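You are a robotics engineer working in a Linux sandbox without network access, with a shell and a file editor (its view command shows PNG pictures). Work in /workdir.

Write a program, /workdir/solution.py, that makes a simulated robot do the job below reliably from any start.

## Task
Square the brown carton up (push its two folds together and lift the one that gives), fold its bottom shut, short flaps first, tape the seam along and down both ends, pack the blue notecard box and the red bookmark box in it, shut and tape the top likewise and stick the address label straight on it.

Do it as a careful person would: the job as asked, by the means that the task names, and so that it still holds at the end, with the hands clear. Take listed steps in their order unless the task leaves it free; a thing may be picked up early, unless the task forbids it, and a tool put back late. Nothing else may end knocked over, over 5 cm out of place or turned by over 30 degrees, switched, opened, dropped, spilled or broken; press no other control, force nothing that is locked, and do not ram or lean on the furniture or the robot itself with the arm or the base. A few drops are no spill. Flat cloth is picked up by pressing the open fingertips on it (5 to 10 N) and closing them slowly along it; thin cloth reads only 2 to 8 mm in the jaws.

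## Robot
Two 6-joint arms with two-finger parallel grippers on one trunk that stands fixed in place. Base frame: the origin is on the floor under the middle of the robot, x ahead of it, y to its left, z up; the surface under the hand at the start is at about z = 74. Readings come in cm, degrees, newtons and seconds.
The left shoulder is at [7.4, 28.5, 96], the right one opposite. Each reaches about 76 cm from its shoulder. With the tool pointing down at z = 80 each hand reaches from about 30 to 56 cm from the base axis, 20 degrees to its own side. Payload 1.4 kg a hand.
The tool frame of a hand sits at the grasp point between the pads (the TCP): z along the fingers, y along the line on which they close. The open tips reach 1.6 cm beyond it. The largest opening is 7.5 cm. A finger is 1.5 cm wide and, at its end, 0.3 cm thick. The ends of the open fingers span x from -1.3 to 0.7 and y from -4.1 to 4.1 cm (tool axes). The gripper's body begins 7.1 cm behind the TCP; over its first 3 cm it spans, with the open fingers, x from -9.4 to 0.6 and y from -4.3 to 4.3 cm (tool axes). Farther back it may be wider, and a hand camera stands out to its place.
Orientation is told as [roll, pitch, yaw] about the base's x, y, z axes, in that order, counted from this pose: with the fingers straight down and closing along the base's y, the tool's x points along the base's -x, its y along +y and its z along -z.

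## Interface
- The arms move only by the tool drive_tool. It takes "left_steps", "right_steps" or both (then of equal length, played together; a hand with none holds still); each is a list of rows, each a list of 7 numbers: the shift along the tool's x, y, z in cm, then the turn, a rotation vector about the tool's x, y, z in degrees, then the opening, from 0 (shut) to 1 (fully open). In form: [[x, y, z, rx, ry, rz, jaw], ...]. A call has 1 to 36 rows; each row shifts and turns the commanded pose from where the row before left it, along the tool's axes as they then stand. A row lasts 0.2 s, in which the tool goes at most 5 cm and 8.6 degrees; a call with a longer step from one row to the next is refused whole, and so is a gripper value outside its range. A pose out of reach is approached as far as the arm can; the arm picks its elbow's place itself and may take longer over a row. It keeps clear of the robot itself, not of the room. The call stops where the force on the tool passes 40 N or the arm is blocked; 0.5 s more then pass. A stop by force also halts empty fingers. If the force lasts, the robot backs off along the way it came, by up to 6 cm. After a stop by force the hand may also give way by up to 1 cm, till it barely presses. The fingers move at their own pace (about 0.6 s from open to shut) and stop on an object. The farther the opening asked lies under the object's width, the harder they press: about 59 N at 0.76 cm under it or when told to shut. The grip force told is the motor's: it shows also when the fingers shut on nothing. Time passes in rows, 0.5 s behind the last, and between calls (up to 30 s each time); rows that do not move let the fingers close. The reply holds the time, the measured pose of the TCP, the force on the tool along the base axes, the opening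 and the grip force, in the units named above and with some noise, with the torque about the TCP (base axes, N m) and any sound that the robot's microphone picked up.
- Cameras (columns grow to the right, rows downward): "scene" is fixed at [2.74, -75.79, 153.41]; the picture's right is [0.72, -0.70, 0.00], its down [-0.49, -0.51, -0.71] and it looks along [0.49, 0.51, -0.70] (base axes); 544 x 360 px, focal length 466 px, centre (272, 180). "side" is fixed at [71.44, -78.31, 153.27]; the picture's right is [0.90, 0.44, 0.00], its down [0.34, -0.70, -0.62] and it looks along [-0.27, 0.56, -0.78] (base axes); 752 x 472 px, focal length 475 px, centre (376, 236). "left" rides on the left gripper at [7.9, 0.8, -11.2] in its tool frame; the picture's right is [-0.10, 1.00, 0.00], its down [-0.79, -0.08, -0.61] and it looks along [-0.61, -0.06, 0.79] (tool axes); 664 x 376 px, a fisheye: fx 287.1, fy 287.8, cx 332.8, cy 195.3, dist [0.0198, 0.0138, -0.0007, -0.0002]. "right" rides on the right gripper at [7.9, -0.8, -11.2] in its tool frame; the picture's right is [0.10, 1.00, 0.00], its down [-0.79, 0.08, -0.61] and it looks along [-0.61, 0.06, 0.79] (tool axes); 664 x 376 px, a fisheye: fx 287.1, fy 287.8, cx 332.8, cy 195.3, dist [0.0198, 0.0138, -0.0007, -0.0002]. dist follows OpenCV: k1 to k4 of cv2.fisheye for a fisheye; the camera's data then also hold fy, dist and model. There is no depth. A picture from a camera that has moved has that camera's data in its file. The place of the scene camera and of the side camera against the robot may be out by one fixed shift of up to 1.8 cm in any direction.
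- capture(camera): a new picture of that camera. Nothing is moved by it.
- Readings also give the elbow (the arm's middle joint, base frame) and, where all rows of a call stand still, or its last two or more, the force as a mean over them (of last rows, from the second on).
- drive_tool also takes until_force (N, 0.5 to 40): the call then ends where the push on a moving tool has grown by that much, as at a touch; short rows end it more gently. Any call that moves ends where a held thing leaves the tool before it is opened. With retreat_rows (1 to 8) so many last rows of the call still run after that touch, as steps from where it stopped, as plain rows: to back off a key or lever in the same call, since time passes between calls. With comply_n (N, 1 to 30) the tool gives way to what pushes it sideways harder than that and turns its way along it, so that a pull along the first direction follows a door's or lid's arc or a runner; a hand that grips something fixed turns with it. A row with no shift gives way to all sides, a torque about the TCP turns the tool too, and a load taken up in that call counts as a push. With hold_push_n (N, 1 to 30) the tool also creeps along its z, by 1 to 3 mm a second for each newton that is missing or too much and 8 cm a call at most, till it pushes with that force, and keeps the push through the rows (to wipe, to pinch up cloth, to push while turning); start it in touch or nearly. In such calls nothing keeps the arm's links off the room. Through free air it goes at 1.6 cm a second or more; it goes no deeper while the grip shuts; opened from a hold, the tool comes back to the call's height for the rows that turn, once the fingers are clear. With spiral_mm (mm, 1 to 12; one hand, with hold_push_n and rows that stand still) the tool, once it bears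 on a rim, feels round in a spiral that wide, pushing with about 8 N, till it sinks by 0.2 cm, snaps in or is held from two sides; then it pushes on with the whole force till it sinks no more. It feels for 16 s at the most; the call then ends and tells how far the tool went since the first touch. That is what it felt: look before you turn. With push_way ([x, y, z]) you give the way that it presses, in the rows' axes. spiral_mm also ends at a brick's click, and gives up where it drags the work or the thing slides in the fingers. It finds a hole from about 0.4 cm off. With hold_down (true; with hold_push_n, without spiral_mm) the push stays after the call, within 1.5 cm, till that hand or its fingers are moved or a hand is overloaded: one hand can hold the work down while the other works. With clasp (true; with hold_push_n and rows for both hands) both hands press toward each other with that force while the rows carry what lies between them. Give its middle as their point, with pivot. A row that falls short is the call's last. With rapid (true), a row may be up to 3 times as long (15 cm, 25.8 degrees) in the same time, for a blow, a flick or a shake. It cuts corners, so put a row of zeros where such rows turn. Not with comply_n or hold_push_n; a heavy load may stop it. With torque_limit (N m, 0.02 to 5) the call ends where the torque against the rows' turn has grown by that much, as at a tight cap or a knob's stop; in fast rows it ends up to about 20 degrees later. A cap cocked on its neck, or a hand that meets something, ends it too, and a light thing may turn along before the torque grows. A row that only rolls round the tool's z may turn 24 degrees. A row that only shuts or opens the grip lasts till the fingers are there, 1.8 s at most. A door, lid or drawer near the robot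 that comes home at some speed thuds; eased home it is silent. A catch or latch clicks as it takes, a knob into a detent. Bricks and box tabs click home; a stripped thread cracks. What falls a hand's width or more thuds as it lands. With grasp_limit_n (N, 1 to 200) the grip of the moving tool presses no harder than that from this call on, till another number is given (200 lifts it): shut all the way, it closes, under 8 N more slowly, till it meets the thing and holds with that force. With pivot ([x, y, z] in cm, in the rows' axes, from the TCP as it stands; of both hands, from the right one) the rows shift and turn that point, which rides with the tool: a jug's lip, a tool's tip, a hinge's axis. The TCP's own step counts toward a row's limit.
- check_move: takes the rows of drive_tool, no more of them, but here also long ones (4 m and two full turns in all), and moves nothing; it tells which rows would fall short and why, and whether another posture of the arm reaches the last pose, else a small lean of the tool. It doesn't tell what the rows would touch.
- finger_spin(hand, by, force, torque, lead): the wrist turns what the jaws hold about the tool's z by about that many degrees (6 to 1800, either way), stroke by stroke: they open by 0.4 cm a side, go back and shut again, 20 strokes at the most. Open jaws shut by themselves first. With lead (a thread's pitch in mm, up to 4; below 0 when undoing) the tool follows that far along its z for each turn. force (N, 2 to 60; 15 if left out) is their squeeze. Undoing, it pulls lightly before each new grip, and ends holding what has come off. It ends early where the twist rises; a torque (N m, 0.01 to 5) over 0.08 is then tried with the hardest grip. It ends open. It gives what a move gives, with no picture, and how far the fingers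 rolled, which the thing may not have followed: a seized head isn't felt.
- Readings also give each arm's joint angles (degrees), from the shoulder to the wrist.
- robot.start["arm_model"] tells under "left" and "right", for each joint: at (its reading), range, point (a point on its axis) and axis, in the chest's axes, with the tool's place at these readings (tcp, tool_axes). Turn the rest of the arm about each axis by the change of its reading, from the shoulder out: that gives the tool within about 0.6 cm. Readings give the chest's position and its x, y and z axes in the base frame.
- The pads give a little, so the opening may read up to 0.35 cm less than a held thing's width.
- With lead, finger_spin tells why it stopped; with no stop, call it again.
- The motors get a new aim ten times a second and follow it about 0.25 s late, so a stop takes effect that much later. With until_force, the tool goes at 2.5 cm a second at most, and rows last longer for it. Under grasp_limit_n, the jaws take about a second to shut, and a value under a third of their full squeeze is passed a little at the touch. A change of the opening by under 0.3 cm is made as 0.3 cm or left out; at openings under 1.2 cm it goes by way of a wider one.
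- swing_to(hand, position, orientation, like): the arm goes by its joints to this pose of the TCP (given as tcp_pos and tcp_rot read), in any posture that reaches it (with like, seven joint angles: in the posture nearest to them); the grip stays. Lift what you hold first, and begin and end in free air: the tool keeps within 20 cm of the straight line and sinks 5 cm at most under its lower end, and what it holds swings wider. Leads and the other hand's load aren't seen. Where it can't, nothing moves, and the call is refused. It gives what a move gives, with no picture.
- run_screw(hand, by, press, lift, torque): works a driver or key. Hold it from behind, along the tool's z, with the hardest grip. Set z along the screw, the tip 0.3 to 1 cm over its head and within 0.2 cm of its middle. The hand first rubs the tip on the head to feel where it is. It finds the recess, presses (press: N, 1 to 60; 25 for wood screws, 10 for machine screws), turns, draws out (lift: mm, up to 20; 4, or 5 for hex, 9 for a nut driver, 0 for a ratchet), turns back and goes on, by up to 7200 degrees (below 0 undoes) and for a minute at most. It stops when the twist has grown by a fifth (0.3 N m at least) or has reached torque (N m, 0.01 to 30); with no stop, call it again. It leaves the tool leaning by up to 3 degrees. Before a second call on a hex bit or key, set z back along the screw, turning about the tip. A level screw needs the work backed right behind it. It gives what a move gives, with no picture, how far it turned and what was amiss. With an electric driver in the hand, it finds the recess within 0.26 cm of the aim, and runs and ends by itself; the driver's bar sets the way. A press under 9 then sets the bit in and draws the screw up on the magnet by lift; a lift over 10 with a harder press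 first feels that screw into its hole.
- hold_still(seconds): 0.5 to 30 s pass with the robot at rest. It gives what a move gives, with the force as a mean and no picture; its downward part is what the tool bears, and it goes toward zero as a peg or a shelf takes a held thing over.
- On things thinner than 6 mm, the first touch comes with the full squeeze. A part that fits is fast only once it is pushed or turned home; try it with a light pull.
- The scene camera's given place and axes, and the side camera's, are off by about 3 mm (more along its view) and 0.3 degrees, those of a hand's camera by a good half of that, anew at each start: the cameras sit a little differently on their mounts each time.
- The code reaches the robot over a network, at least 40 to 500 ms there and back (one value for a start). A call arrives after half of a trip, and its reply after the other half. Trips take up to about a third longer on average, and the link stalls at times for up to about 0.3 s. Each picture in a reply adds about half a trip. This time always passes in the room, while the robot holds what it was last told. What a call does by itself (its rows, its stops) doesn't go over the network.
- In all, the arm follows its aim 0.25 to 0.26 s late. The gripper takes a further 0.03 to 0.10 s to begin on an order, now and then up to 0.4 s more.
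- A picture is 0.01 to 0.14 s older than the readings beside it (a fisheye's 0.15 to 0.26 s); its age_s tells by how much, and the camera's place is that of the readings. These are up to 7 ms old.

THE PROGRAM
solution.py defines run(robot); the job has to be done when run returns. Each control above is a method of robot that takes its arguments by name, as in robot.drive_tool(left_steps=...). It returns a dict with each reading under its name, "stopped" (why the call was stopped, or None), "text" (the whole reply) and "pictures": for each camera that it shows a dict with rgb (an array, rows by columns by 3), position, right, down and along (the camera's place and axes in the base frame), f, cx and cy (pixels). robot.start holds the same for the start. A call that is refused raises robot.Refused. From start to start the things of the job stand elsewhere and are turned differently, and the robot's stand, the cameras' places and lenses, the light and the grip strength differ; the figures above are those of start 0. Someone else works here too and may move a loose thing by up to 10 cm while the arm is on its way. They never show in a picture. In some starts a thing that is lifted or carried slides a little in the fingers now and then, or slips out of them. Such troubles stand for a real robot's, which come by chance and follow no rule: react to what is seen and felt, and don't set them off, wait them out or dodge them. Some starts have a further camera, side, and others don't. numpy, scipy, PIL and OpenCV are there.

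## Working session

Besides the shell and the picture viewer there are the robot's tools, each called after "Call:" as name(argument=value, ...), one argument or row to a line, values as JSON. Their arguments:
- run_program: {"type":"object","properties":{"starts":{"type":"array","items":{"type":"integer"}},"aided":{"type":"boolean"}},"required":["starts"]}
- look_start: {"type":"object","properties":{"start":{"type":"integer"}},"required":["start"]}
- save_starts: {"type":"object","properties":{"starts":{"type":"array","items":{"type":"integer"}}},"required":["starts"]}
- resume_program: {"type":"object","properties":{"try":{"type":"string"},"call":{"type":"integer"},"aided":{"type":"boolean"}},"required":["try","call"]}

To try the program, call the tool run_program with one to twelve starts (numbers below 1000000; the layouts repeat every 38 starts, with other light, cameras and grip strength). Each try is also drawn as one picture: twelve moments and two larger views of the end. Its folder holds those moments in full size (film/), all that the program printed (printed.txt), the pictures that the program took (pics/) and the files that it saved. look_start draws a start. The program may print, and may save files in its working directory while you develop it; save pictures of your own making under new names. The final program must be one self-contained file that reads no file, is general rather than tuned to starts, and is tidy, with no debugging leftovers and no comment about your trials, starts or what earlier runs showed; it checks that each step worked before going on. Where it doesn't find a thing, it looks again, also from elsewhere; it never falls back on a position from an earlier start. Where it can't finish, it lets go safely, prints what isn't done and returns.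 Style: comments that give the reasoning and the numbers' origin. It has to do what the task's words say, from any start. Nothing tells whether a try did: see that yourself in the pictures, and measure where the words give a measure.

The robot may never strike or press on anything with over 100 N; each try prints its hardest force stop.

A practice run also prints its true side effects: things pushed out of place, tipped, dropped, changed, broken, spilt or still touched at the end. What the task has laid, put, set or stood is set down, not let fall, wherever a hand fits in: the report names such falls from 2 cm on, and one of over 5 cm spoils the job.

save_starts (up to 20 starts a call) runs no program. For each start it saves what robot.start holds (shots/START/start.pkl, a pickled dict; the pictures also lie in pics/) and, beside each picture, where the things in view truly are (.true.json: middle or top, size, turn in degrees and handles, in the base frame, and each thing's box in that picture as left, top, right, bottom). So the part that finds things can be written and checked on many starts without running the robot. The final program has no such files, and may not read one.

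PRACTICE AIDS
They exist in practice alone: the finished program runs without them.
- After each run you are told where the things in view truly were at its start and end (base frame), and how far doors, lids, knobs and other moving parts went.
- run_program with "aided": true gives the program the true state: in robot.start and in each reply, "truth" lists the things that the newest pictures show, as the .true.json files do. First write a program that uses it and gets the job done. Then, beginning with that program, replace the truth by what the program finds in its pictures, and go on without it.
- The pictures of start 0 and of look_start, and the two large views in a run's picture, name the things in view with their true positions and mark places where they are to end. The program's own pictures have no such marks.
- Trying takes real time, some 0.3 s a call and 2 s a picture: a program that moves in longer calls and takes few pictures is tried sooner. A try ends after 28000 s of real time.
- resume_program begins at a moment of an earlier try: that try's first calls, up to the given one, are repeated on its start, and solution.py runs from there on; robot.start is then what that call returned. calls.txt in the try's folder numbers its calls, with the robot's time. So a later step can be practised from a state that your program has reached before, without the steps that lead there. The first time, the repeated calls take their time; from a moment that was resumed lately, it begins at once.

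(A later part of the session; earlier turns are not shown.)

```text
truly, at the start (base frame, cm): brown carton middle [44.4, -9.5, 74.2], turned -79.0 degrees; blue notecard box middle [39.5, 9.6, 75.6], turned -91.0 degrees; brown carton inside top [40.3, -10.3, 81.6], turned -79.0 degrees; red bookmark box middle [42.5, 21.4, 75.3], turned -135.0 degrees; address label middle [55.1, 14.3, 81.5], turned -114.0 degrees; brown carton left bottom flap middle [35.8, -7.9, 74.8], turned to 0.0 degrees (shut 90.0, open 0.0); brown carton front bottom flap middle [36.1, -11.2, 74.2], turned to 0.0 degrees (shut 90.0, open 0.0); brown carton left wall middle [43.8, -6.3, 74.8], turned to 2.0 degrees (shut 90.0, open 0.0); brown carton back bottom flap middle [38.9, -25.4, 75.1], turned to 0.0 degrees (shut 90.0, open 0.0); brown carton right bottom flap middle [39.9, -28.5, 74.4], turned to -0.0 degrees (shut 90.0, open 0.0); brown carton back wall middle [47.2, -23.7, 75.1], turned to 178.0 degrees (shut 90.0, open 0.0); brown carton left top flap middle [51.7, -4.8, 74.8], turned to 0.0 degrees (shut 90.0, open 0.0); brown carton front top flap middle [52.8, -7.9, 74.2], turned to 0.0 degrees (shut 90.0, open 0.0); brown carton right wall middle [47.8, -27.0, 74.4], turned to 2.0 degrees (shut 90.0, open 0.0); brown carton back top flap middle [55.5, -22.1, 75.1], turned to 0.0 degrees (shut 90.0, open 0.0); teal stream sample card middle [50.1, 73.2, 75.7], turned -89.0 degrees
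truly, at the end (base frame, cm): brown carton middle [50.3, -11.8, 79.0], turned -50.0 degrees; address label middle [42.5, -19.1, 84.0], turned -140.0 degrees; brown carton back wall middle [39.2, -21.7, 79.0], turned to 91.7 degrees (shut 90.0, open 0.0); brown carton back top flap middle [42.0, -19.3, 83.8], turned to 90.2 degrees (shut 90.0, open 0.0); brown carton left top flap middle [40.3, -11.3, 83.4], turned to 89.9 degrees (shut 90.0, open 0.0); brown carton back bottom flap middle [42.0, -19.3, 74.2], turned to 90.0 degrees (shut 90.0, open 0.0); brown carton right top flap middle [49.2, -22.2, 83.4], turned to 89.9 degrees (shut 90.0, open 0.0); red tape gun middle [49.4, -47.7, 76.9], turned 10.0 degrees; brown carton left wall middle [37.9, -8.6, 79.0], turned to 88.3 degrees (shut 90.0, open 0.0); brown carton right wall middle [51.6, -24.9, 79.0], turned to 88.3 degrees (shut 90.0, open 0.0); brown carton front top flap middle [47.5, -14.2, 83.8], turned to 90.2 degrees (shut 90.0, open 0.0)
truly, parts that move: brown carton left bottom flap turns from 90 (shut) to 0 (open) degrees: 0 at the start, -17.5 to 141.8 on the way, 89.7 at the end; brown carton front bottom flap turns from 90 (shut) to 0 (open) degrees: 0 at the start, -0.7 to 90.3 on the way, 90 at the end; brown carton left wall turns from 90 (shut) to 0 (open) degrees: 2 at the start, 2 to 100.9 on the way, 88.3 at the end; brown carton back bottom flap turns from 90 (shut) to 0 (open) degrees: 0 at the start, -27.7 to 90.3 on the way, 90 at the end; brown carton right bottom flap turns from 90 (shut) to 0 (open) degrees: -0 at the start, -0.3 to 146.1 on the way, 89.7 at the end; brown carton back wall turns from 90 (shut) to 0 (open) degrees: 178 at the start, 79.1 to 178 on the way,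 91.7 at the end; brown carton left top flap turns from 90 (shut) to 0 (open) degrees: 0 at the start, -18.4 to 140.7 on the way, 89.9 at the end; brown carton front top flap turns from 90 (shut) to 0 (open) degrees: 0 at the start, -15.4 to 90.3 on the way, 90.2 at the end

start 0: the program ran to its end; ended at 785 s after 409 calls; force stops 1, the hardest at 43 N; side effects: none; picture: runs/101_start0/film.png
truly, at the start (base frame, cm): blue notecard box middle [33.1, -6.1, 75.6], turned -93.0 degrees; brown carton inside top [40.3, -25.3, 81.6], turned -121.0 degrees; red bookmark box middle [37.6, 1.2, 75.3], turned -94.0 degrees; address label middle [51.3, -4.9, 81.5], turned -54.0 degrees; brown carton back bottom flap middle [29.1, -35.5, 75.1], turned to 0.0 degrees (shut 90.0, open 0.0); brown carton front bottom flap middle [36.6, -23.1, 74.2], turned to 0.0 degrees (shut 90.0, open 0.0); brown carton right bottom flap middle [27.7, -38.4, 74.4], turned to -0.0 degrees (shut 90.0, open 0.0); brown carton left bottom flap middle [38.6, -20.5, 74.8], turned to 0.0 degrees (shut 90.0, open 0.0); brown carton back wall middle [36.4, -39.9, 75.1], turned to 178.0 degrees (shut 90.0, open 0.0); brown carton right wall middle [34.7, -42.7, 74.4], turned to 2.0 degrees (shut 90.0, open 0.0); brown carton left wall middle [45.6, -24.7, 74.8], turned to 2.0 degrees (shut 90.0, open 0.0); brown carton back top flap middle [43.7, -44.3, 75.1], turned to 0.0 degrees (shut 90.0, open 0.0); brown carton right top flap middle [41.6, -46.9, 74.4], turned to -0.0 degrees (shut 90.0, open 0.0); brown carton front top flap middle [51.2, -31.9, 74.2], turned to 0.0 degrees (shut 90.0, open 0.0); brown carton left top flap middle [52.5, -28.9, 74.8], turned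 to 0.0 degrees (shut 90.0, open 0.0); label feeder middle [54.1, -2.9, 77.7], turned -54.0 degrees
truly, at the end (base frame, cm): brown carton middle [30.5, -17.9, 74.2], turned -108.0 degrees; blue notecard box middle [32.4, 24.9, 75.6], turned -93.0 degrees; brown carton inside top [26.5, -16.5, 81.6], turned -108.0 degrees; red bookmark box middle [38.6, 15.8, 75.3], turned -94.0 degrees; address label middle [51.3, -4.9, 81.5], turned -54.0 degrees; brown carton back bottom flap middle [17.8, -28.9, 75.0], turned to 0.8 degrees (shut 90.0, open 0.0); brown carton right wall middle [24.8, -34.7, 74.4], turned to 2.0 degrees (shut 90.0, open 0.0); brown carton back wall middle [25.9, -31.6, 75.1], turned to 178.0 degrees (shut 90.0, open 0.0); brown carton right top flap middle [32.5, -37.3, 74.4], turned to 0.3 degrees (shut 90.0, open 0.0); brown carton back top flap middle [33.9, -34.3, 75.1], turned to 0.0 degrees (shut 90.0, open 0.0); brown carton front bottom flap middle [22.4, -15.2, 74.2], turned to 0.8 degrees (shut 90.0, open 0.0); brown carton left bottom flap middle [23.8, -12.2, 74.9], turned to -0.6 degrees (shut 90.0, open 0.0); brown carton left wall middle [31.5, -14.8, 74.8], turned to 2.0 degrees (shut 90.0, open 0.0); brown carton front top flap middle [38.5, -20.6, 74.2], turned to 0.4 degrees (shut 90.0, open 0.0); teal stream sample card middle [45.1, 58.2, 75.7], turned -89.0 degrees; brown carton left top flap middle [39.2, -17.3, 74.8], turned to 0.0 degrees (shut 90.0, open 0.0)
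truly, parts that move: brown carton back bottom flap turns from 90 (shut) to 0 (open) degrees: 0 at the start, 0 to 0.9 on the way, 0.8 at the end; brown carton front bottom flap turns from 90 (shut) to 0 (open) degrees: 0 at the start, 0 to 0.8 on the way, 0.8 at the end; brown carton right bottom flap turns from 90 (shut) to 0 (open) degrees: -0 at the start, -0 to -0 on the way, -0 at the end; brown carton left bottom flap turns from 90 (shut) to 0 (open) degrees: 0 at the start, -0.8 to 0 on the way, -0.6 at the end; brown carton back wall turns from 90 (shut) to 0 (open) degrees: 178 at the start, 174.9 to 178 on the way, 178 at the end; brown carton right wall turns from 90 (shut) to 0 (open) degrees: 2 at the start, 2 to 5.1 on the way, 2 at the end; brown carton left wall turns from 90 (shut) to 0 (open) degrees: 2 at the start, 2 to 5.1 on the way, 2 at the end; brown carton back top flap turns from 90 (shut) to 0 (open) degrees: 0 at the start, 0 to 0 on the way, 0 at the end

start 29: the program ran to its end; ended at 1378 s after 695 calls; force stops 0; side effects: none; picture: runs/101_start29/film.png
truly, at the start (base frame, cm): brown carton middle [34.0, -19.5, 74.2], turned -90.0 degrees; blue notecard box middle [28.1, 1.2, 75.6], turned -135.0 degrees; brown carton inside top [29.8, -19.6, 81.6], turned -90.0 degrees; red bookmark box middle [32.0, 21.6, 75.3], turned -118.0 degrees; address label middle [51.2, -4.7, 81.5], turned -60.0 degrees; brown carton back wall middle [34.1, -34.0, 75.1], turned to 178.0 degrees (shut 90.0, open 0.0); brown carton back bottom flap middle [25.6, -34.1, 75.1], turned to 0.0 degrees (shut 90.0, open 0.0); brown carton right wall middle [34.1, -37.3, 74.4], turned to 2.0 degrees (shut 90.0, open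 0.0); brown carton back top flap middle [42.6, -33.9, 75.1], turned to 0.0 degrees (shut 90.0, open 0.0); brown carton left wall middle [34.0, -16.3, 74.8], turned to 2.0 degrees (shut 90.0, open 0.0); brown carton right bottom flap middle [26.0, -37.3, 74.4], turned to -0.0 degrees (shut 90.0, open 0.0); brown carton right top flap middle [42.2, -37.2, 74.4], turned to -0.0 degrees (shut 90.0, open 0.0); brown carton front bottom flap middle [25.5, -19.6, 74.2], turned to 0.0 degrees (shut 90.0, open 0.0); brown carton front top flap middle [42.5, -19.5, 74.2], turned to 0.0 degrees (shut 90.0, open 0.0); brown carton left bottom flap middle [25.9, -16.3, 74.8], turned to 0.0 degrees (shut 90.0, open 0.0); brown carton left top flap middle [42.1, -16.2, 74.8], turned to 0.0 degrees (shut 90.0, open 0.0)
truly, at the end (base frame, cm): brown carton middle [48.8, -20.7, 79.0], turned -63.0 degrees; address label middle [39.1, -25.9, 84.0], turned -152.0 degrees; brown carton back wall middle [35.8, -27.9, 79.0], turned to 91.6 degrees (shut 90.0, open 0.0); brown carton back top flap middle [39.1, -26.2, 83.8], turned to 90.2 degrees (shut 90.0, open 0.0); brown carton right top flap middle [45.4, -30.6, 83.4], turned to 89.9 degrees (shut 90.0, open 0.0); brown carton left top flap middle [39.2, -18.0, 83.4], turned to 89.9 degrees (shut 90.0, open 0.0); red tape gun middle [39.6, -58.0, 76.9], turned 10.0 degrees; brown carton right wall middle [47.2, -33.8, 79.0], turned to 88.4 degrees (shut 90.0, open 0.0); brown carton front top flap middle [45.5, -22.4, 83.8], turned to 90.2 degrees (shut 90.0, open 0.0); brown carton left wall middle [37.4, -14.8, 79.0], turned to 88.4 degrees (shut 90.0, open 0.0); teal stream sample card middle [40.1, 63.2, 75.7], turned -89.0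 degrees; pink blossom sample card middle [40.1, 71.0, 75.7], turned -90.0 degrees
truly, parts that move: brown carton back wall turns from 90 (shut) to 0 (open) degrees: 178 at the start, 79.7 to 178 on the way, 91.6 at the end; brown carton back bottom flap turns from 90 (shut) to 0 (open) degrees: 0 at the start, -28.9 to 90.3 on the way, 90 at the end; brown carton right wall turns from 90 (shut) to 0 (open) degrees: 2 at the start, 2 to 100.3 on the way, 88.4 at the end; brown carton back top flap turns from 90 (shut) to 0 (open) degrees: 0 at the start, -0.9 to 90.3 on the way, 90.2 at the end; brown carton left wall turns from 90 (shut) to 0 (open) degrees: 2 at the start, 2 to 100.3 on the way, 88.4 at the end; brown carton right bottom flap turns from 90 (shut) to 0 (open) degrees: -0 at the start, -1.2 to 144.6 on the way, 89.7 at the end; brown carton right top flap turns from 90 (shut) to 0 (open) degrees: -0 at the start, -1 to 146.4 on the way, 89.9 at the end; brown carton front bottom flap turns from 90 (shut) to 0 (open) degrees: 0 at the start, -0.7 to 90.3 on the way, 90 at the end
```

```bash
cd /workdir; for s in 25 32 21 0; do echo "#### $s"; ./lg 101:$s | grep -v " seen " | cut -c1-260 | tail -32; done
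```

```text
#### 25
--- 101_start25
no side camera
offset [0.1 -0.2 0]
 =0@55 =1@71
> #98 carry blue by travel -0.1 lb44-label@5:-0.1 lb44-label f@7:-0.0
 =2@103
 =3@146
 =4@162
 =5@206
 =6@236
 =7@312
Trying again: there is no room to tip the carton over
Trying again: there is no room to tip the carton over
Trying again: there is no room to tip the carton over
Not done 8 tipping the carton over: there is no room to tip the carton over #330
> label [9.1 -25.7 -4.6] turn69.2 tilt0 z[81.4, 81.6]
#### 32
--- 101_start32
offset [-0.5 -0.1 0]
 =0@56 =1@74 =2@92
 =3@213
 =4@231
 =5@276
 =6@306
Trying again: there is no room to tape the carton
Looking again: there is no room to tape the carton
Trying again: there is no room to tape the carton
Looking again: there is no room to tape the carton
Trying again: there is no room to tape the carton
Looking again: there is no room to tape the carton
Not done 7 taping the bottom: there is no room to tape the carton #393
> label [4.1 -21.4 -4.6] turn27.0 tilt0 z[81.4, 81.6]
#### 21
--- 101_start21
no side camera
offset [-0.5 0.1 0]
 =0@55 =1@71 =2@87
 =3@120
 =4@137
 =5@180
 =6@210
 #261 STOP stopped in row 32 (right hand): the held thing left the tool; the commanded pose is now the measured one
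 #261 HEARD thud
Trying again: stopped in row 32 (right hand): the held thing left the tool; the commanded pose is now the measured one
Trying again: there is no room to move the tape gun
Trying again: there is no room to move the tape gun
Not done 7 taping the bottom: there is no room to move the tape gun #393
> label [-0.9 -31.8 -4.6] turn51.6 tilt0 z[81.4, 81.6]
#### 0
 #193 SHORT right hand out of reach, approached as far as the arm can row 9 (row 9: the arm would meet the robot's body; short by 0.5 cm and 1.0 degrees)
Looking again: the folds do not give
 #196 STOP stopped in row 10 (right hand): the force on the tool passed its limit at 43 N (the readings are from after the stop); the commanded pose is now the measured one
 #211 SHORT right hand out of reach, approached as far as the arm can row 12 (row 12: the arm would meet the robot's body; short by 0.3 cm and 4.0 degrees)
 #224 SHORT right hand out of reach, approached as far as the arm can row 13 (row 13: the arm would meet the robot's body; short by 1.2 cm and 1.0 degrees)
 #237 SHORT right hand out of reach, approached as far as the arm can row 12 (row 12: the arm would meet the robot's body; short by 0.4 cm and 0 degrees)
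 #250 SHORT right hand out of reach, approached as far as the arm can row 12 (row 12: the arm would meet the robot's body; short by 0.7 cm and 1.0 degrees)
Looking again: the right hand finds no free way to [ 17 -28 97]
Looking again: there is no room to square the carton up
 #267 SHORT right hand out of reach, approached as far as the arm can row 15 (row 15: the arm would meet the robot's body; short by 0.7 cm and 4.0 degrees)
Trying again: the carton is not as it should be
 #292 SHORT right hand out of reach, approached as far as the arm can row 13 (row 13: the arm would meet the robot's body; short by 1.2 cm and 1.0 degrees)
 #305 SHORT right hand out of reach, approached as far as the arm can row 12 (row 12: the arm would meet the robot's body; short by 0.6 cm and 1.0 degrees)
 #313 SHORT right hand out of reach, approached as far as the arm can row 1 (row 1: the arm would meet the robot's body; short by 1.1 cm and 1.0 degrees)
 #314 STOP stopped (right hand): the arm was blocked (arm near the robot's body); the commanded pose is now the measured one
Looking again: the right hand finds no free way to [ 28 -25 82]
 #317 SHORT right hand out of reach, approached as far as the arm can row 5 (row 5: joint 4 at its end (1 is at the shoulder); short by 0.5 cm and 1.0 degrees)
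 #318 SHORT right hand out of reach, approached as far as the arm can row 1 (row 1: joint 4 at its end (1 is at the shoulder); short by 0.3 cm and 0 degrees)
 #320 SHORT right hand out of reach, approached as far as the arm can row 2 (row 2: joint 4 at its end (1 is at the shoulder); short by 1.2 cm and 5.0 degrees)
Looking again: there is no room to square the carton up
 #331 SHORT right hand out of reach, approached as far as the arm can row 14 (row 14: the arm would meet the robot's body; short by 0.6 cm and 4.0 degrees)
Trying again: the carton is not as it should be
 #344 SHORT right hand out of reach, approached as far as the arm can row 14 (row 14: the arm would meet the robot's body; short by 0.8 cm and 4.0 degrees)
 #357 SHORT right hand out of reach, approached as far as the arm can row 12 (row 12: the arm would meet the robot's body; short by 1.1 cm and 1.0 degrees)
 #365 SHORT right hand out of reach, approached as far as the arm can row 1 (row 1: the arm would meet the robot's body; short by 1.0 cm and 1.0 degrees)
Looking again: the right hand finds no free way to [ 28 -25 82]
 #368 SHORT right hand out of reach, approached as far as the arm can row 5 (row 5: joint 4 at its end (1 is at the shoulder); short by 1.5 cm and 1.0 degrees)
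 #369 SHORT right hand out of reach, approached as far as the arm can row 1 (row 1: joint 4 at its end (1 is at the shoulder); short by 1.3 cm and 0 degrees)
Looking again: there is no room to square the carton up
 #382 SHORT right hand out of reach, approached as far as the arm can row 15 (row 15: the arm would meet the robot's body; short by 0.8 cm and 4.0 degrees)
Not done 3 squaring the carton up: the carton is not as it should be #387
> label [26.3 -15.6 6.9] turn-35.4 tilt0 z[81.4, 81.6]
```

```bash
cd /workdir && for s in 24 35 10 12 36 31 5 29; do echo "#### $s"; ./lg 101:$s | grep -v " seen " | grep -v "^== " | cut -c1-220 | tail -14; done
```

```text
#### 24
offset [-0.5 0 0]
 =0@56 =1@74 =2@110
 =3@158
 =4@175
 =5@220
 =6@250
 =7@355
 =8@384
 =9@402 =10@423 =11@444
 =12@488
 =13@519
 =14@600 =15@624 =16@640 =17@658
 =18@673
> label [0.3 3.5 5.0] turn-1.1 tilt0 z[83.9, 84.0]
#### 35
> #82 carry blue by travel -0.1 lb47-label@6:-0.1 lb46-red boo@8:1.4
 =2@87
 =3@120
 =4@136
 =5@179
 =6@210
 =7@285
 =8@311
 =9@327 =10@346 =11@366
 =12@410
 =13@440
 =14@515 =15@537 =16@553 =17@569
 =18@582
> label [0 3.7 5.0] turn-1.0 tilt0 z[83.9, 84.0]
#### 10
 =5@179
 =6@208
 =7@283
 =8@311
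 =9@328 =10@347
 #359 STOP stopped in row 9 (left hand): the held thing left the tool; the commanded pose is now the measured one
 #359 HEARD thud
Trying again: stopped in row 9 (left hand): the held thing left the tool; the commanded pose is now the measured one
 =11@401
 =12@445
 =13@474
 =14@549 =15@571 =16@587 =17@603
 =18@616
> label [0.1 3.8 5.0] turn0 tilt0 z[84.0, 84.0]
#### 12
offset [0.4 0.1 0]
 =0@55 =1@71 =2@87
 =3@120
 =4@137
 =5@180
 =6@209
 =7@284
 =8@312
 =9@329 =10@349 =11@367
 =12@411
 =13@441
 =14@516 =15@538 =16@554 =17@570
 =18@583
> label [0 3.6 5.0] turn0.4 tilt0 z[83.9, 84.0]
#### 36
 =3@136
 =4@152
 =5@194
 =6@223
 =7@301
 =8@328
 =9@345 =10@364
Trying again: the red bookmark box has been moved
 =11@401
 =12@445
 =13@475
 =14@551 =15@574 =16@590 =17@606
 =18@619
> label [0.2 3.9 5.0] turn-0.2 tilt0 z[84.0, 84.0]
#### 31
offset [-0.1 -0.3 0]
 =0@56 =1@74 =2@111
 =3@147
 =4@165
 =5@208
 =6@238
 =7@323
 =8@352
 =9@370 =10@391 =11@411
 =12@456
 =13@487
 =14@568 =15@592 =16@608 =17@626
 =18@641
> label [0.1 3.9 5.0] turn0.4 tilt0 z[84.0, 84.0]
#### 5
offset [0 -0.1 0]
 =0@56 =1@74 =2@92
 =3@128
 =4@145
 =5@189
 =6@217
 =7@298
 =8@326
 =9@343 =10@364 =11@384
 =12@428
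 =13@459
 =14@540 =15@564 =16@580 =17@598
 =18@613
> label [-0.4 3.2 5.0] turn0 tilt0 z[83.9, 84.0]
#### 29
 =3@164
 #180 SHORT left hand out of reach, approached as far as the arm can row 5 (row 5: the arm would meet the other arm; short by 0.6 cm and 0 degrees)
 =4@196
 =5@240
 =6@272
 =7@352
 =8@383
 =9@401 =10@422 =11@442
 =12@486
 =13@517
 =14@599
 =15@639 =16@655 =17@673
 =18@688
> label [0 3.6 5.0] turn0.7 tilt0 z[84.0, 84.0]
```

```bash
cd /workdir && for s in 25 32 21; do echo "#### $s"; ./lg 101:$s | grep " seen " | cut -c1-200 | tail -22; done; echo; ./lg 101:0 | cut -c1-200 | head -50
```

```text
#### 25
 #146 seen [43.7 -7.3 81.2] hd109 c77 [0 0 0 0] m0.94 | [43.5 -7.5 81.5] hd108 sh79
 #162 seen [43.9 -18.4 86.2] hd124 c104 [0 0 0 0] m0.99 | [43.8 -18.7 86.1] hd124 sh74 B:0,-0,0,-3 T:0,0,1,0
 #206 seen [43.4 -18.3 86.2] hd124 c91 [73 92 -1 -2] m0.97 | [43.4 -18.3 86.1] hd124 sh88 B:79,80,-1,-0 T:0,0,-0,1
 #236 seen [42.4 -17.2 86.2] hd123 c94 [86 86 50 48] m0.95 | [42.4 -17.5 86.1] hd122 sh87 B:89,89,49,48 T:0,0,1,1
 #304 seen [44.8 -17.1 86.2] hd135 c94 [90 90 90 90] m0.96 | [45.0 -17.4 86.1] hd135 sh87 T:0,0,1,0
#### 32
 #176 seen [40.8 -16.6 74.7] hd75 c4 [0 0 0 0] m1.00 | [40.8 -16.5 74.6] hd76 sh2 T:-1,-0,0,0
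 #213 seen [38.9 -11.3 81.2] hd97 c78 [0 0 0 0] m0.99 | [38.7 -11.3 81.5] hd96 sh78 B:1,-0,-0,0 T:-1,0,0,0
 #231 seen [44.7 -18.5 86.2] hd122 c108 [0 0 0 0] m0.99 | [44.6 -18.6 86.1] hd123 sh71 B:1,-0,0,-8 T:-1,0,1,0
 #276 seen [44.0 -18.6 86.2] hd123 c93 [80 95 -2 -9] m0.99 | [44.0 -18.5 86.1] hd123 sh87 B:79,79,-1,-6 T:-1,0,-0,1
 #306 seen [42.5 -18.2 86.2] hd118 c93 [89 85 47 46] m0.96 | [42.4 -18.3 86.1] hd118 sh87 B:89,89,49,47 T:-1,0,1,1
 #321 seen [44.5 -14.7 86.2] hd138 c93 [89 85 47 46] m0.98 | [44.5 -14.6 86.1] hd138 sh87 B:88,88,42,42 T:-1,0,0,1
 #330 seen [44.6 -14.6 86.2] hd138 c93 [89 85 47 46] m0.95 | [44.5 -14.6 86.1] hd138 sh87 B:88,88,42,42 T:-1,0,0,1
 #351 seen [44.5 -14.6 86.2] hd138 c93 [89 85 47 46] m0.95 | [44.5 -14.6 86.1] hd138 sh87 B:88,88,42,42 T:-1,0,0,1
 #372 seen [44.5 -14.6 86.2] hd138 c93 [89 85 47 46] m0.95 | [44.5 -14.6 86.1] hd138 sh87 B:88,88,42,42 T:-1,0,0,1
 #393 seen [44.5 -14.6 86.2] hd138 c93 [89 85 47 46] m0.95 | [44.5 -14.6 86.1] hd138 sh87 B:88,88,42,42 T:-1,0,0,1
#### 21
 #120 seen [45.3 -9.8 81.2] hd80 c78 [0 0 0 0] m0.99 | [45.2 -9.8 81.5] hd79 sh79
 #137 seen [43.7 -13.5 86.2] hd129 c105 [0 0 0 0] m0.98 | [43.7 -13.6 86.1] hd129 sh74 B:0,-0,0,-2 T:-0,0,1,0
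 #180 seen [43.2 -13.7 86.2] hd129 c92 [80 82 -2 -3] m0.96 | [43.2 -13.6 86.1] hd129 sh87 B:79,80,-1,-0 T:-0,0,-0,2
 #210 seen [41.6 -13.6 86.2] hd123 c91 [86 87 44 48] m0.91 | [41.5 -13.7 86.1] hd123 sh87 B:89,89,49,47 T:-0,0,1,0
 #277 seen [39.5 -10.6 86.2] hd120 c92 [90 90 90 90] m1.00 | [39.4 -10.6 86.1] hd120 sh87 T:0,1,0,-0

--- 101_start0
offset [0.1 0 0]
 =0@56 =1@56 =2@92
 #104 SHORT right hand out of reach, approached as far as the arm can row 12 (row 12: the arm would meet the robot's body; short by 1.3 cm and 1.0 degrees)
 #105 STOP stopped (right hand): the arm was blocked (arm near the robot's body); the commanded pose is now the measured one
Looking again: the right hand finds no free way to [ 17 -28 97]
Looking again: there is no room to square the carton up
 #122 SHORT right hand out of reach, approached as far as the arm can row 15 (row 15: the arm would meet the robot's body; short by 0.8 cm and 5.0 degrees)
 #127 seen [30.9 -25.4 74.5] hd71 c2 [0 0 0 0] m0.78 | [30.7 -25.4 74.6] hd71 sh2
 #128 SHORT right hand out of reach, approached as far as the arm can row 1 (row 1: the arm would meet the robot's body; short by 1.3 cm and 0 degrees)
 #135 SHORT right hand out of reach, approached as far as the arm can row 1 (row 1: the arm would meet the robot's body; short by 1.5 cm and 2.0 degrees)
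Looking again: the right hand finds no free way to [ 29 -39 81]
 #138 SHORT right hand out of reach, approached as far as the arm can row 6 (row 6: joint 4 at its end (1 is at the shoulder); short by 1.5 cm and 2.0 degrees)
 #139 SHORT right hand out of reach, approached as far as the arm can row 1 (row 1: joint 4 at its end (1 is at the shoulder); short by 1.2 cm and 0 degrees)
 #141 SHORT right hand out of reach, approached as far as the arm can row 12 (row 12: the arm would meet the robot's body; short by 0.7 cm and 3.0 degrees)
 #146 SHORT right hand out of reach, approached as far as the arm can row 11 (row 11: the arm would meet the robot's body; short by 0.4 cm and 1.0 degrees)
 #163 seen [30.5 -27.0 74.5] hd73 c3 [0 0 0 0] m0.89 | [30.3 -27.0 74.6] hd73 sh2 B:-1,-0,1,1
Trying again: the carton does not stay open
 #170 SHORT right hand out of reach, approached as far as the arm can row 8 (row 8: the arm would meet the robot's body; short by 0.5 cm and 2.0 degrees)
 #177 SHORT right hand out of reach, approached as far as the arm can row 1 (row 1: the arm would meet the robot's body; short by 1.4 cm and 5.0 degrees)
Looking again: the right hand finds no free way to [ 29 -40 81]
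 #180 SHORT right hand out of reach, approached as far as the arm can row 4 (row 4: joint 4 at its end (1 is at the shoulder); short by 0.4 cm and 1.0 degrees)
 #181 SHORT right hand out of reach, approached as far as the arm can row 1 (row 1: joint 4 at its end (1 is at the shoulder); short by 1.3 cm and 0 degrees)
 #188 SHORT right hand out of reach, approached as far as the arm can row 6 (row 6: the arm would meet the robot's body; short by 0.3 cm and 1.0 degrees)
 #189 SHORT right hand out of reach, approached as far as the arm can row 1 (row 1: the arm would meet the robot's body; short by 0.5 cm and 0 degrees)
 #191 SHORT right hand out of reach, approached as far as the arm can row 6 (row 6: the arm would meet the robot's body; short by 0.3 cm and 1.0 degrees)
 #193 SHORT right hand out of reach, approached as far as the arm can row 9 (row 9: the arm would meet the robot's body; short by 0.5 cm and 1.0 degrees)
Looking again: the folds do not give
 #196 STOP stopped in row 10 (right hand): the force on the tool passed its limit at 43 N (the readings are from after the stop); the commanded pose is now the measured one
 #210 seen [28.3 -24.6 74.8] hd71 c5 [0 0 0 0] m0.83 | [27.9 -24.7 75.0] hd71 sh5 B:-1,-0,1,1
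 #211 SHORT right hand out of reach, approached as far as the arm can row 12 (row 12: the arm would meet the robot's body; short by 0.3 cm and 4.0 degrees)
 #224 SHORT right hand out of reach, approached as far as the arm can row 13 (row 13: the arm would meet the robot's body; short by 1.2 cm and 1.0 degrees)
 #237 SHORT right hand out of reach, approached as far as the arm can row 12 (row 12: the arm would meet the robot's body; short by 0.4 cm and 0 degrees)
 #250 SHORT right hand out of reach, approached as far as the arm can row 12 (row 12: the arm would meet the robot's body; short by 0.7 cm and 1.0 degrees)
Looking again: the right hand finds no free way to [ 17 -28 97]
Looking again: there is no room to square the carton up
 #267 SHORT right hand out of reach, approached as far as the arm can row 15 (row 15: the arm would meet the robot's body; short by 0.7 cm and 4.0 degrees)
Trying again: the carton is not as it should be
 #292 SHORT right hand out of reach, approached as far as the arm can row 13 (row 13: the arm would meet the robot's body; short by 1.2 cm and 1.0 degrees)
 #305 SHORT right hand out of reach, approached as far as the arm can row 12 (row 12: the arm would meet the robot's body; short by 0.6 cm and 1.0 degrees)
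 #313 SHORT right hand out of reach, approached as far as the arm can row 1 (row 1: the arm would meet the robot's body; short by 1.1 cm and 1.0 degrees)
 #314 STOP stopped (right hand): the arm was blocked (arm near the robot's body); the commanded pose is now the measured one
Looking again: the right hand finds no free way to [ 28 -25 82]
 #317 SHORT right hand out of reach, approached as far as the arm can row 5 (row 5: joint 4 at its end (1 is at the shoulder); short by 0.5 cm and 1.0 degrees)
 #318 SHORT right hand out of reach, approached as far as the arm can row 1 (row 1: joint 4 at its end (1 is at the shoulder); short by 0.3 cm and 0 degrees)
 #320 SHORT right hand out of reach, approached as far as the arm can row 2 (row 2: joint 4 at its end (1 is at the shoulder); short by 1.2 cm and 5.0 degrees)
Looking again: there is no room to square the carton up
 #331 SHORT right hand out of reach, approached as far as the arm can row 14 (row 14: the arm would meet the robot's body; short by 0.6 cm and 4.0 degrees)
Trying again: the carton is not as it should be
 #344 SHORT right hand out of reach, approached as far as the arm can row 14 (row 14: the arm would meet the robot's body; short by 0.8 cm and 4.0 degrees)
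```

```bash
cd /workdir && cat src/60_square.py
```

```text
# ---------------------------------------------------------------- squaring the carton up

# Up to this corner angle the right fold lies low enough to be met along the table.
NEARLY_FLAT = 10


def opened(flat, corner):
    """The lying tube at another corner angle, its lower wall where it was."""
    return lying_carton(flat.place + level(flat.yaw) * WIDTH / 2 * (cos(flat.corner) - cos(corner)), flat.yaw, corner)


# Ways to hold the hands at the folds: the slant against the carton's length, and the roll. Slanted,
# the left hand has its body on the side away from the wall that is going to rise before it.
AT_FOLDS = {"left": [(180, -90), (180, 90), (155, 90), (205, -90)], "right": list(product((-20, 0, 20), (90, -90)))}


def on_fold(flat, hand, style, corner, push=0.0, lift=2.0):
    """The left fingertips against the left fold; the right fold in the notch of the right ones.

    The right hand pushes along the short wall, which keeps the fold in the notch, and lifts it with
    the 2 N that the four creases take.
    """
    d, lower = level(flat.yaw), flat.walls()[0][3]
    out, onwards = Z * sin(corner) - d * cos(corner), Z * cos(corner) + d * sin(corner)
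    force, (slant, roll) = lift * onwards - push * out, style
    if hand == "left":
        turn = pointing(flat.yaw + slant, np.interp(corner, (40, 80), (33, 38)), roll)
        return tips_at(lower + d * LENGTH / 2, turn, 0, -d * (force @ d) - (2 + 0.1 * push) * Z)
    tilt = np.interp(corner, (30, 70, 90, 120), (35, 52, 45, 30))
    return tips_at(lower - d * LENGTH / 2 + (WIDTH - 0.1) * out, pointing(flat.yaw + slant, tilt, roll), 0.13, force)


def together(poses):
    """From a list of both hands' aims to each hand's list."""
    return {hand: [pose[hand] for pose in poses] for hand in poses[0]}


def beside_fold(flat, hand, style, height):
    aim = on_fold(flat, hand, style, flat.corner * (flat.corner > NEARLY_FLAT))
    return Aim(aim.place + level(flat.yaw) * (2 if hand == "left" else -2) + height * Z, aim.turn, aim.jaw)


def ease_at_fold(work, flat, hand, style):
    way = [beside_fold(flat, hand, style, height) for height in (0, 5)]
    way += [on_fold(flat, hand, style, corner) for corner in ((30, 70, 90, 115, 140) if hand == "right" else ())]
    return min(work.ease(flat, **{hand: way}), work.over_table(way[0].tip) - 1)


def leaning_wall(flat):
    """The left wall with its flaps when the tube is leant over farthest."""
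    (middle, *_), (along, *_), (inward, *_) = opened(flat, 140).walls()
    return Box(middle, np.c_[along, inward, cross(along, inward)], vec(WIDTH / 2, CARD / 2, CREASE[0] + FLAP[0]))


def square_up(work, push):
    arms, flat, d = work.arms, work.carton, level(work.carton.yaw)
    styles = {hand: choose("square the carton up", AT_FOLDS[hand],
                           lambda style: ease_at_fold(work, flat, hand, style)) for hand in HANDS}

    def ways(steps, hands=HANDS):
        return {hand: [on_fold(flat, hand, styles[hand], *step) for step in steps] for hand in hands}

    def corner_felt():
        span = arms.measured("right").tip - arms.measured("left").tip + LENGTH * d
        return np.degrees(np.arctan2(span[2], -span @ d))

    work.travel(**{hand: beside_fold(flat, hand, styles[hand], 5) for hand in HANDS})
    # The tips slide up to the folds on the table, so that they meet both layers.
    arms.move(step=1.5, **{hand: replace(beside_fold(flat, hand, styles[hand], -0.1), force=-2 * Z) for hand in HANDS})
    arms.move(step=0.7, **ways([(flat.corner, 2, 0)] if flat.corner > NEARLY_FLAT else [(0, 2, -2), (0, 12, -2)]))
    # The flat carton buckles at about 14 N, and then takes less and less.
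    steps = [(3, 12, 0), (7, push, 0.5), (15, push, 1), (25, 11, 2), (40, 8, 2), (55, 6, 2), (70, 5, 2)]
    # Short of upright, the tube would slide off to the left as soon as that hand leaves.
    for lift in (1.5, 4, 7):
        arms.move(step=0.8, turn=3, **ways([step for step in steps if step[0] > corner_felt() - 3] + [(90, 6, lift)]))
        if corner_felt() > 86:
            break
    # The soft left arm has given way a little, and the tube with it.
    flat = flat.slid(np.clip((arms.measured("left").tip - arms.aim["left"].tip) @ d, 0, 2) * d)
    work.note(opened(flat, corner_felt()))
    check(work.carton.corner > 86, "the folds do not give")
    arms.move(left=beside_fold(opened(flat, FLAT), "left", styles["left"], 2), **ways([(93, 7, 1.5)], ["right"]))
    work.rest("left")
    # The creases spring back by about 50 degrees, so the tube is leant over as far as it goes.
    arms.move(step=0.8, turn=3, **ways([(100, 7, 1.5), (115, 6, 1.5), (128, 4, 1.5), (140, 3, 1.5), (130, 1, 0),
                                        (115, 0, 0), (100, 0, 0)], ["right"]))
    arms.move(right=arms.aim["right"].shifted(5 * Z))
    work.note(opened(flat, 80))


def tipped(place, yaw, angle, corner):
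    """The tube with its near end raised from lying (0 degrees) to standing (90)."""
    d = level(yaw)
    return Carton(place, turned(d * angle) @ np.c_[d, Z, cross(d, Z)], corner)


def raising(lying, standing):
    """The carton on its way from lying to standing, 2.5 cm clear of the table."""
    way = []
    for k in np.linspace(0, 1, 7):
        place = lying.place + k * (standing.place - lying.place)
        place[2] = TABLE + 2.5 + (standing.place[2] - TABLE) * sin(90 * k) + (lying.place[2] - TABLE) * cos(90 * k)
        way.append(replace(tipped(place, lying.yaw + k * wrap(standing.yaw - lying.yaw), 90 * k, lying.corner),
                           upper=lying.upper))
    return way


# Ways to pinch a flap for raising: the hand, its slant off the tube's axis, its droop, and how far
# along the flap it goes towards its own side.
PINCHES = [("left", 55, 20, 0), ("left", 55, 35, 5), ("left", 70, 35, 5), ("right", 55, 20, 0)]


def pinching_long(carton, pinch, lying, jaw=0):
    """On the uppermost flap at the near end, from the hand's own side.

    As far as the tube is lying, the fingers droop against the flap, to keep the hand off the trunk.
    That leaves the flap bent out by 8 degrees, which the standing pose allows for.
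    """
    (hand, slant, droop, along), (d, n, u) = pinch, carton.turn.T
    side, droop = d if hand == "left" else -d, 8 + lying * (droop - 8)
    point = carton.walls()[0][2] - (CREASE[2] + FLAP[2] - 2.5) * u + along * side
    return tips_at(point, axes((u * cos(droop) - n * sin(droop)) * cos(slant) - side * sin(slant), side), jaw)


def taking_long(lying, pinch):
    on = pinching_long(lying, pinch, 1, 0.5)
    return [on.shifted(1.5 * Z - 5 * lying.turn[:, 2]), on]


def room_to_pinch(work, lying):
    return roomiest(PINCHES, lambda pinch: work.ease(lying, **{pinch[0]: taking_long(lying, pinch)}))[1]


def standing_way(pinch, lying, standing):
    """Aims for: the open fingers off the flap, on it, the raising, setting down, drawing off."""
    poses = raising(lying, standing)
    way = [pinching_long(pose, pinch, k) for pose, k in zip(poses, np.linspace(1, 0, len(poses)))]
    last = way[-1].shifted(-2.6 * Z)
    return [*taking_long(lying, pinch), *way, last, replace(last, jaw=0.5).backed(6)]


def stand_up(work, place_for):
    """Raise the lying tube by a long flap and stand it at place_for(work, a further rating)."""
    if room_to_pinch(work, work.carton) < -0.3:
        slide(work, "raise the carton", product(work.edge + np.arange(9, 28, 2), range(-28, -2, 3), range(70, 120, 10)),
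              lambda tube: [room_to_pinch(work, tube) + 0.5])
    arms, lying = work.arms, work.carton

    def pinch_for(standing):
        def rate(pinch):
            way = standing_way(pinch, lying, standing)
            # Where the flap is taken is not up to the place, so that counts only where it is tight.
            yield 3 * work.ease(without=["carton"], **{pinch[0]: way[:3]}) + 2
            yield work.ease(without=["carton"], **{pinch[0]: way[3:]})

        return roomiest(PINCHES, rate)

    standing = place_for(work, lambda place: (work.passage(raising(lying, place)), pinch_for(place)[1]))
    pinch = pinch_for(standing)[0]
    hand, (off, on, *way, down, away) = pinch[0], standing_way(pinch, lying, standing)
    work.travel(**{hand: off})
    arms.move(**{hand: on})
    check(0.05 < arms.grip(hand, 0) < 1, "the fingers have missed the flap")
    arms.load[hand] = Load(1.0, (lying.place - on.place) @ on.turn)
    arms.move(turn=5, **{hand: way})
    arms.move(step=1, **{hand: down})
    arms.load[hand] = Load()
    arms.grip(hand, 0.5)
    arms.move(**{hand: away})
    # The lower long wall is now the near one.
    work.note(replace(standing, corner=180 - lying.corner))


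def pressing(carton, spots, force=0.0, before=None):
    """Shut fingertips on spots on top of the carton. The table holds it back with half of their force."""
    aims, top = {}, carton.box().corners()[:, 2].max() - 0.2
    for hand, (spot, turn) in spots.items():
        point = carton.place + carton.turn @ spot
        pull = np.zeros(3) if before is None else point - before.place - before.turn @ spot
        pull = 0.5 * pull / max(np.linalg.norm(pull), 0.3)
        aims[hand] = tips_at(vec(*point[:2], top), turn, 0, force * (pull - Z))
    return aims


def sliding(carton, goal, share=1.0):
    change = vec(*(goal.place - carton.place)[:2], wrap(goal.yaw - carton.yaw))
    return [carton.slid(k * change) for k in np.linspace(0, share, 7)]


def drags(carton, goal):
    """Ways to drag the carton towards the goal: one hand can only shift it, two can also turn it.

    The pads' rubber touches only while the fingers tilt by under 30 degrees, and the pull adds a few.
    """
    single = [(sliding(carton, goal), {"right": (np.zeros(3), pointing(20, tilt))}) for tilt in (10, 24)]
    double, inside = [], np.abs(carton.box().half - 2.8)
    for share, far, across, tilt in product((1, 0.6, 0.3), (13, 9), (90, 115, 65, 140), (18, 24)):
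        way = sliding(carton, goal, share)
        spot = np.clip(far * level(across) @ way[3].turn, -inside, inside)
        double.append((way, {"left": (spot, pointing(-50, tilt)), "right": (-spot, pointing(35, 20))}))
    if abs(wrap(goal.yaw - carton.yaw)) < 1:
        return single + double
    return double + drags(carton, laid(carton, *goal.place[:2], carton.yaw))[:2]


def drag(work, goal):
    """Drag the flat or the shut carton towards the goal."""
    arms, carton = work.arms, work.carton

    def rate(choice):
        yield work.passage(choice[0]) + 1
        yield work.ease(carton, **together([pressing(pose, choice[1]) for pose in choice[0]]))

    way, spots = choose("drag the carton", drags(carton, goal), rate)
    work.travel(**{hand: aim.shifted(5 * Z) for hand, aim in pressing(carton, spots).items()})
    # Slowly, as the arms are stiff along their fingers and the carton may not lie quite flat.
    check(arms.move(step=0.6, **together([pressing(carton, spots, force) for force in (0, 6)])),
          "the carton does not lie flat")
    arms.move(step=1, **together([pressing(pose, spots, 6, before) for before, pose in zip(way, way[1:])]))
    # Friction holds the soft arms back by a centimetre or two, which is added to their aims.
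    arms.move(step=1, **{hand: arms.aim[hand].shifted((arms.aim[hand].tip - arms.measured(hand).tip) * (1, 1, 0))
                         for hand in spots})
    arms.move(**{hand: [aim, aim.shifted(6 * Z)] for hand, aim in pressing(way[-1], spots).items()})
    work.note(way[-1])


def bring_flat(work):
    """Drag the flat carton to where both hands can square it up and one can then raise it."""
    def rooms_at(flat):
        tube = opened(flat, 80)
        yield work.gap_round(flat) + 1
        yield min(apart(leaning_wall(flat), box) for box in work.boxes("table", "carton")) + 0.5
        yield work.over_table(flat.place) - 3
        for hand in HANDS:
            yield roomiest(AT_FOLDS[hand], partial(ease_at_fold, work, flat, hand), ample=3)[1]
        # A tube that lies too near the trunk to be raised can still be slid off between both hands.
        yield max(room_to_pinch(work, tube) + 1, min(1.5, least(rooms_to_clasp(work, [tube, tube]))))

    def rate(goal):
        yield work.passage(sliding(flat, goal)) + 1
        yield from rooms_at(goal)

    for drags_left in range(5, -1, -1):
        flat = work.find(work.carton, work.look_at("right", work.carton.place, 38) + work.picture(*work.eyes.fixed))
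        now = least(rooms_at(flat))
        if now > 0.3 * drags_left or not drags_left:
            return
        spots = product(work.edge + np.arange(6, 30, 2.5), range(-34, -8, 3), (*range(60, 125, 10), flat.yaw))
        goal, room = best_place(flat, spots, rate, ample=3)
        if now > room - 0.8:
            return
        drag(work, goal)
```

```bash
cd /workdir && head -30 dev/tg.py; python3 dev/tg.py 101 25 245 295 | cut -c1-170
```

```text
"""tg RUN START a b: true roller against the true carton, call by call"""
import sys; sys.path.insert(0,'/workdir/dev')
from data import *
import core,types
a=sys.argv[1:]; G=dict(vars(core)); exec(open('/workdir/dev/harness.py').read(),G); X=G['states'](int(a[0]),a[1]); f1=G['f1']
for n in range(int(a[2]),int(a[3])+1):
    if n not in X: continue
    _,r,T,off,stt=X[n]; A=Arms(Fake(0)); D=G['thaw'](stt); A.__dict__.update(D[1]); A.reply=r
    G['S']=types.SimpleNamespace(n=n,r=r,T=T,off=off); G['ARMS']=A
    if 'right' not in D[0]['carried']: continue
    K=D[0]['things']['carton']; c,d,_,u=G['tframe'](); d=d*np.sign(d@level(K.yaw)); F=np.c_[d,np.cross(Z,d),Z]
    k=TAPING.held(GUN,A.measured('right')); t=T['red tape gun']; e=vec(t['centre'])+off-k.place; rr=k.place+k.turn@ROLLER
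    print(n,'roller',f1((rr-c-4.97*Z)@F),f'lean{np.degrees(np.arctan2(-k.turn[:,0]@d,-k.turn[2,0])):.0f}','slid',f1(e@k.turn),'carton',f1((c-K.place)@F),f'{wrap(heading(d)-K.yaw):.0f}','F',f1(G['push']('right')@F),'L',f1(G['push']('left')@F),r.get('heard') or '')
248 roller [-43.8 1.9 -14.4] lean89 slid [-0.1 0.1 0.2] carton [-0.2 0.1 -0.1] -1 F [0.2 0.6 0.6] L [-0.8 -0.1 -0.5] 
249 roller [-43.7 1.8 -14.4] lean87 slid [-0.1 0.1 0.2] carton [-0.2 0.2 -0.1] -1 F [0.3 0.7 0.7] L [0.3 0.5 -14.6] 
250 roller [-43.6 1.7 -10.7] lean91 slid [-0.3 0.1 0.1] carton [-0.2 0.2 -0.1] -1 F [0.4 1.0 6.0] L [0.4 0.5 -14.6] 
251 roller [-15.4 -0.5 -11.2] lean-36 slid [-0.4 0.1 0.3] carton [-0.2 0.2 -0.1] -1 F [0.5 1.2 4.6] L [0.6 0.5 -14.4] 
252 roller [-15.5 -0.5 -5.2] lean-36 slid [-0.3 0.0 0.3] carton [-0.2 0.2 -0.1] -1 F [-1.9 -0.4 4.9] L [0.7 0.5 -14.4] 
253 roller [-15.5 -0.5 -5.2] lean-36 slid [-0.4 0.0 0.3] carton [-0.2 0.2 -0.1] -1 F [-1.9 -0.1 5.0] L [0.7 0.5 -14.4] 
254 roller [-15.5 -0.5 -5.2] lean-36 slid [-0.4 0.0 0.3] carton [-0.2 0.2 -0.1] -1 F [-1.9 -0.1 5.0] L [0.7 0.5 -14.4] 
255 roller [-15.5 -0.5 -5.2] lean-36 slid [-0.4 0.0 0.3] carton [-0.2 0.2 -0.1] -1 F [-1.9 -0.1 5.0] L [0.7 0.5 -14.4] 
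256 roller [-15.5 -0.5 -5.2] lean-36 slid [-0.4 0.0 0.3] carton [-0.2 0.2 -0.1] -1 F [-1.9 -0.1 5.0] L [0.7 0.5 -14.4] 
257 roller [-11.7 -0.5 -5.1] lean-35 slid [-0.4 0.1 0.2] carton [-0.2 0.2 -0.1] -1 F [-0.2 -0.4 4.2] L [1.6 0.6 -21.3] 
258 roller [-11.7 -0.4 -5.2] lean-36 slid [-0.5 0.1 0.3] carton [-0.2 0.1 -0.0] -1 F [4.0 0.3 4.4] L [1.0 0.6 -20.4] rip
259 roller [-11.7 -0.4 -5.2] lean-36 slid [-0.5 0.1 0.3] carton [-0.1 0.1 -0.0] -1 F [3.9 0.4 4.5] L [1.0 0.6 -20.4] 
260 roller [-11.5 -0.5 -2.5] lean-32 slid [-0.5 0.1 0.3] carton [-0.1 0.1 -0.0] -1 F [3.5 1.4 5.0] L [1.2 0.6 -20.4] rip
261 roller [-11.7 -0.5 -1.5] lean-25 slid [-0.4 0.1 0.3] carton [-0.2 0.1 -0.1] -1 F [0.7 0.7 4.6] L [2.3 0.7 -20.5] rip
262 roller [-11.5 -0.7 1.7] lean-15 slid [-0.4 0.1 0.2] carton [-0.2 0.1 -0.1] -1 F [-1.2 0.9 5.1] L [2.7 0.8 -20.7] 
263 roller [-9.4 -0.5 1.5] lean-5 slid [-0.4 0.2 0.3] carton [-0.2 0.1 -0.1] -1 F [-0.8 0.6 4.7] L [2.5 0.7 -20.9] 
264 roller [-9.4 -0.5 1.5] lean-5 slid [-0.4 0.2 0.3] carton [-0.2 0.1 -0.1] -1 F [-0.8 0.7 4.7] L [2.5 0.7 -20.9] 
265 roller [-9.1 0.2 0.7] lean-1 slid [-0.4 0.1 0.3] carton [-0.2 0.1 -0.1] -1 F [-0.6 -0.3 -2.1] L [2.5 0.7 -20.9] rip
266 roller [-3.0 0.1 0.7] lean9 slid [-0.4 0.2 0.3] carton [-0.2 0.1 -0.1] -1 F [0.2 0.5 -1.9] L [2.0 0.7 -20.9] rip, rip
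267 roller [-2.9 0.2 0.7] lean9 slid [-0.4 0.2 0.2] carton [-0.3 0.1 -0.1] -1 F [0.2 0.4 -2.0] L [0.7 0.0 0.5] 
268 roller [-2.9 0.2 0.7] lean9 slid [-0.4 0.2 0.2] carton [-0.3 0.1 -0.1] -1 F [0.2 0.4 -2.0] L [0.0 0.1 -0.0] rip
269 roller [-2.9 0.2 0.7] lean8 slid [-0.4 0.2 0.3] carton [-0.3 0.1 -0.1] -1 F [0.2 0.4 -2.0] L [0.7 0.3 -13.6] 
270 roller [2.6 0.1 0.7] lean19 slid [-0.3 0.2 0.2] carton [-0.2 0.1 -0.1] -1 F [0.8 0.6 -2.6] L [0.0 0.4 -13.7] rip, rip
271 roller [8.6 0.1 0.7] lean29 slid [-0.4 0.2 0.2] carton [-0.2 0.1 -0.1] -1 F [1.3 1.0 -2.0] L [0.0 0.4 -13.7] rip, rip
272 roller [10.4 0.0 0.7] lean31 slid [-0.3 0.2 0.1] carton [-0.2 0.1 -0.1] -1 F [0.9 0.4 -1.5] L [0.1 0.4 -13.7] rip
273 roller [10.5 0.0 0.7] lean31 slid [-0.3 0.2 0.2] carton [-0.2 0.1 -0.1] -1 F [0.9 0.4 -1.4] L [0.0 0.4 -13.7] 
274 roller [10.4 0.3 0.7] lean32 slid [-0.4 0.1 0.2] carton [-0.3 0.1 -0.1] -1 F [-0.1 0.0 4.0] L [0.6 0.4 -13.9] 
275 roller [12.9 -0.0 1.0] lean34 slid [-0.3 0.1 0.2] carton [-0.3 0.1 -0.1] -1 F [0.2 0.2 4.5] L [0.2 0.5 -13.9] 
276 roller [12.9 -0.0 1.0] lean34 slid [-0.3 0.1 0.2] carton [-0.3 0.1 -0.1] -1 F [0.3 0.2 4.5] L [0.2 0.4 -13.9] 
277 roller [12.9 0.1 -2.2] lean43 slid [-0.3 0.1 0.1] carton [-0.3 0.1 -0.1] -1 F [0.2 0.0 4.0] L [0.5 0.4 -13.9] 
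278 roller [11.8 0.2 -2.3] lean47 slid [-0.5 -0.1 0.2] carton [-0.3 0.1 -0.1] -1 F [-3.4 1.2 4.0] L [2.9 0.5 -13.9] rip
279 roller [11.8 0.3 -4.5] lean48 slid [-0.6 0.0 0.1] carton [-0.3 0.1 -0.1] -1 F [-3.4 1.1 4.1] L [2.9 0.6 -13.9] rip
280 roller [11.8 0.3 -6.0] lean47 slid [-0.4 0.0 0.2] carton [-0.3 0.1 -0.1] -1 F [-3.3 1.2 4.1] L [2.9 0.6 -13.9] 
281 roller [12.0 0.5 -5.4] lean43 slid [-0.5 0.0 0.2] carton [-2.0 -1.7 -0.1] 12 F [-2.6 1.3 5.1] L [4.2 -0.1 -13.4] snap
282 roller [12.4 0.2 -5.3] lean34 slid [-0.5 -0.1 0.1] carton [-2.0 -1.7 -0.1] 12 F [-4.2 0.2 3.6] L [4.3 -0.1 -13.4] 
283 roller [12.7 0.2 -5.4] lean28 slid [-0.4 -0.1 0.2] carton [-2.0 -1.7 -0.1] 12 F [0.0 1.8 5.6] L [3.1 0.3 -13.4] 
284 roller [17.5 -1.7 -3.8] lean24 slid [-0.4 -0.0 0.1] carton [-2.0 -1.7 -0.1] 12 F [0.1 0.5 4.4] L [1.8 0.3 -13.3] 
285 roller [-13.3 4.8 -3.4] lean-33 slid [-0.3 -0.1 0.1] carton [-2.0 -1.7 -0.1] 12 F [-1.5 1.2 4.2] L [0.6 -0.3 0.9] 
286 roller [-13.4 4.9 -4.8] lean-35 slid [-0.2 -0.1 0.1] carton [-2.0 -1.7 -0.1] 12 F [-1.4 0.3 4.1] L [0.6 -0.3 0.9] 
287 roller [-35.4 9.3 -7.0] lean-170 slid [-0.0 0.1 0.2] carton [-2.0 -1.7 -0.1] 12 F [0.6 -0.5 5.2] L [0.6 -0.2 0.8] 
288 roller [-40.1 13.4 -9.9] lean92 slid [-0.1 0.1 0.2] carton [-2.0 -1.7 -0.1] 12 F [0.0 -0.6 5.1] L [0.6 -0.2 0.8] 
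289 roller [-40.2 13.4 -9.6] lean92 slid [-0.2 0.1 0.2] carton [-2.0 -1.7 -0.1] 12 F [0.1 -0.6 4.8] L [0.6 -0.2 0.8] 
290 roller [-40.2 13.4 -9.6] lean92 slid [-0.2 0.1 0.2] carton [-2.0 -1.7 -0.1] 12 F [0.1 -0.6 4.8] L [0.6 -0.2 0.8] 
291 roller [-40.2 13.4 -9.6] lean92 slid [-0.2 0.1 0.2] carton [-2.0 -1.7 -0.1] 12 F [0.1 -0.6 4.8] L [0.6 -0.2 0.8] 
292 roller [-40.2 13.4 -9.6] lean92 slid [-0.2 0.1 0.2] carton [-2.0 -1.7 -0.1] 12 F [0.1 -0.6 4.8] L [0.6 -0.2 0.8] 
293 roller [-40.4 13.4 -13.6] lean93 slid [-0.2 0.0 0.2] carton [-2.0 -1.7 -0.1] 12 F [-0.2 -0.3 3.6] L [0.6 -0.2 0.8] 
```

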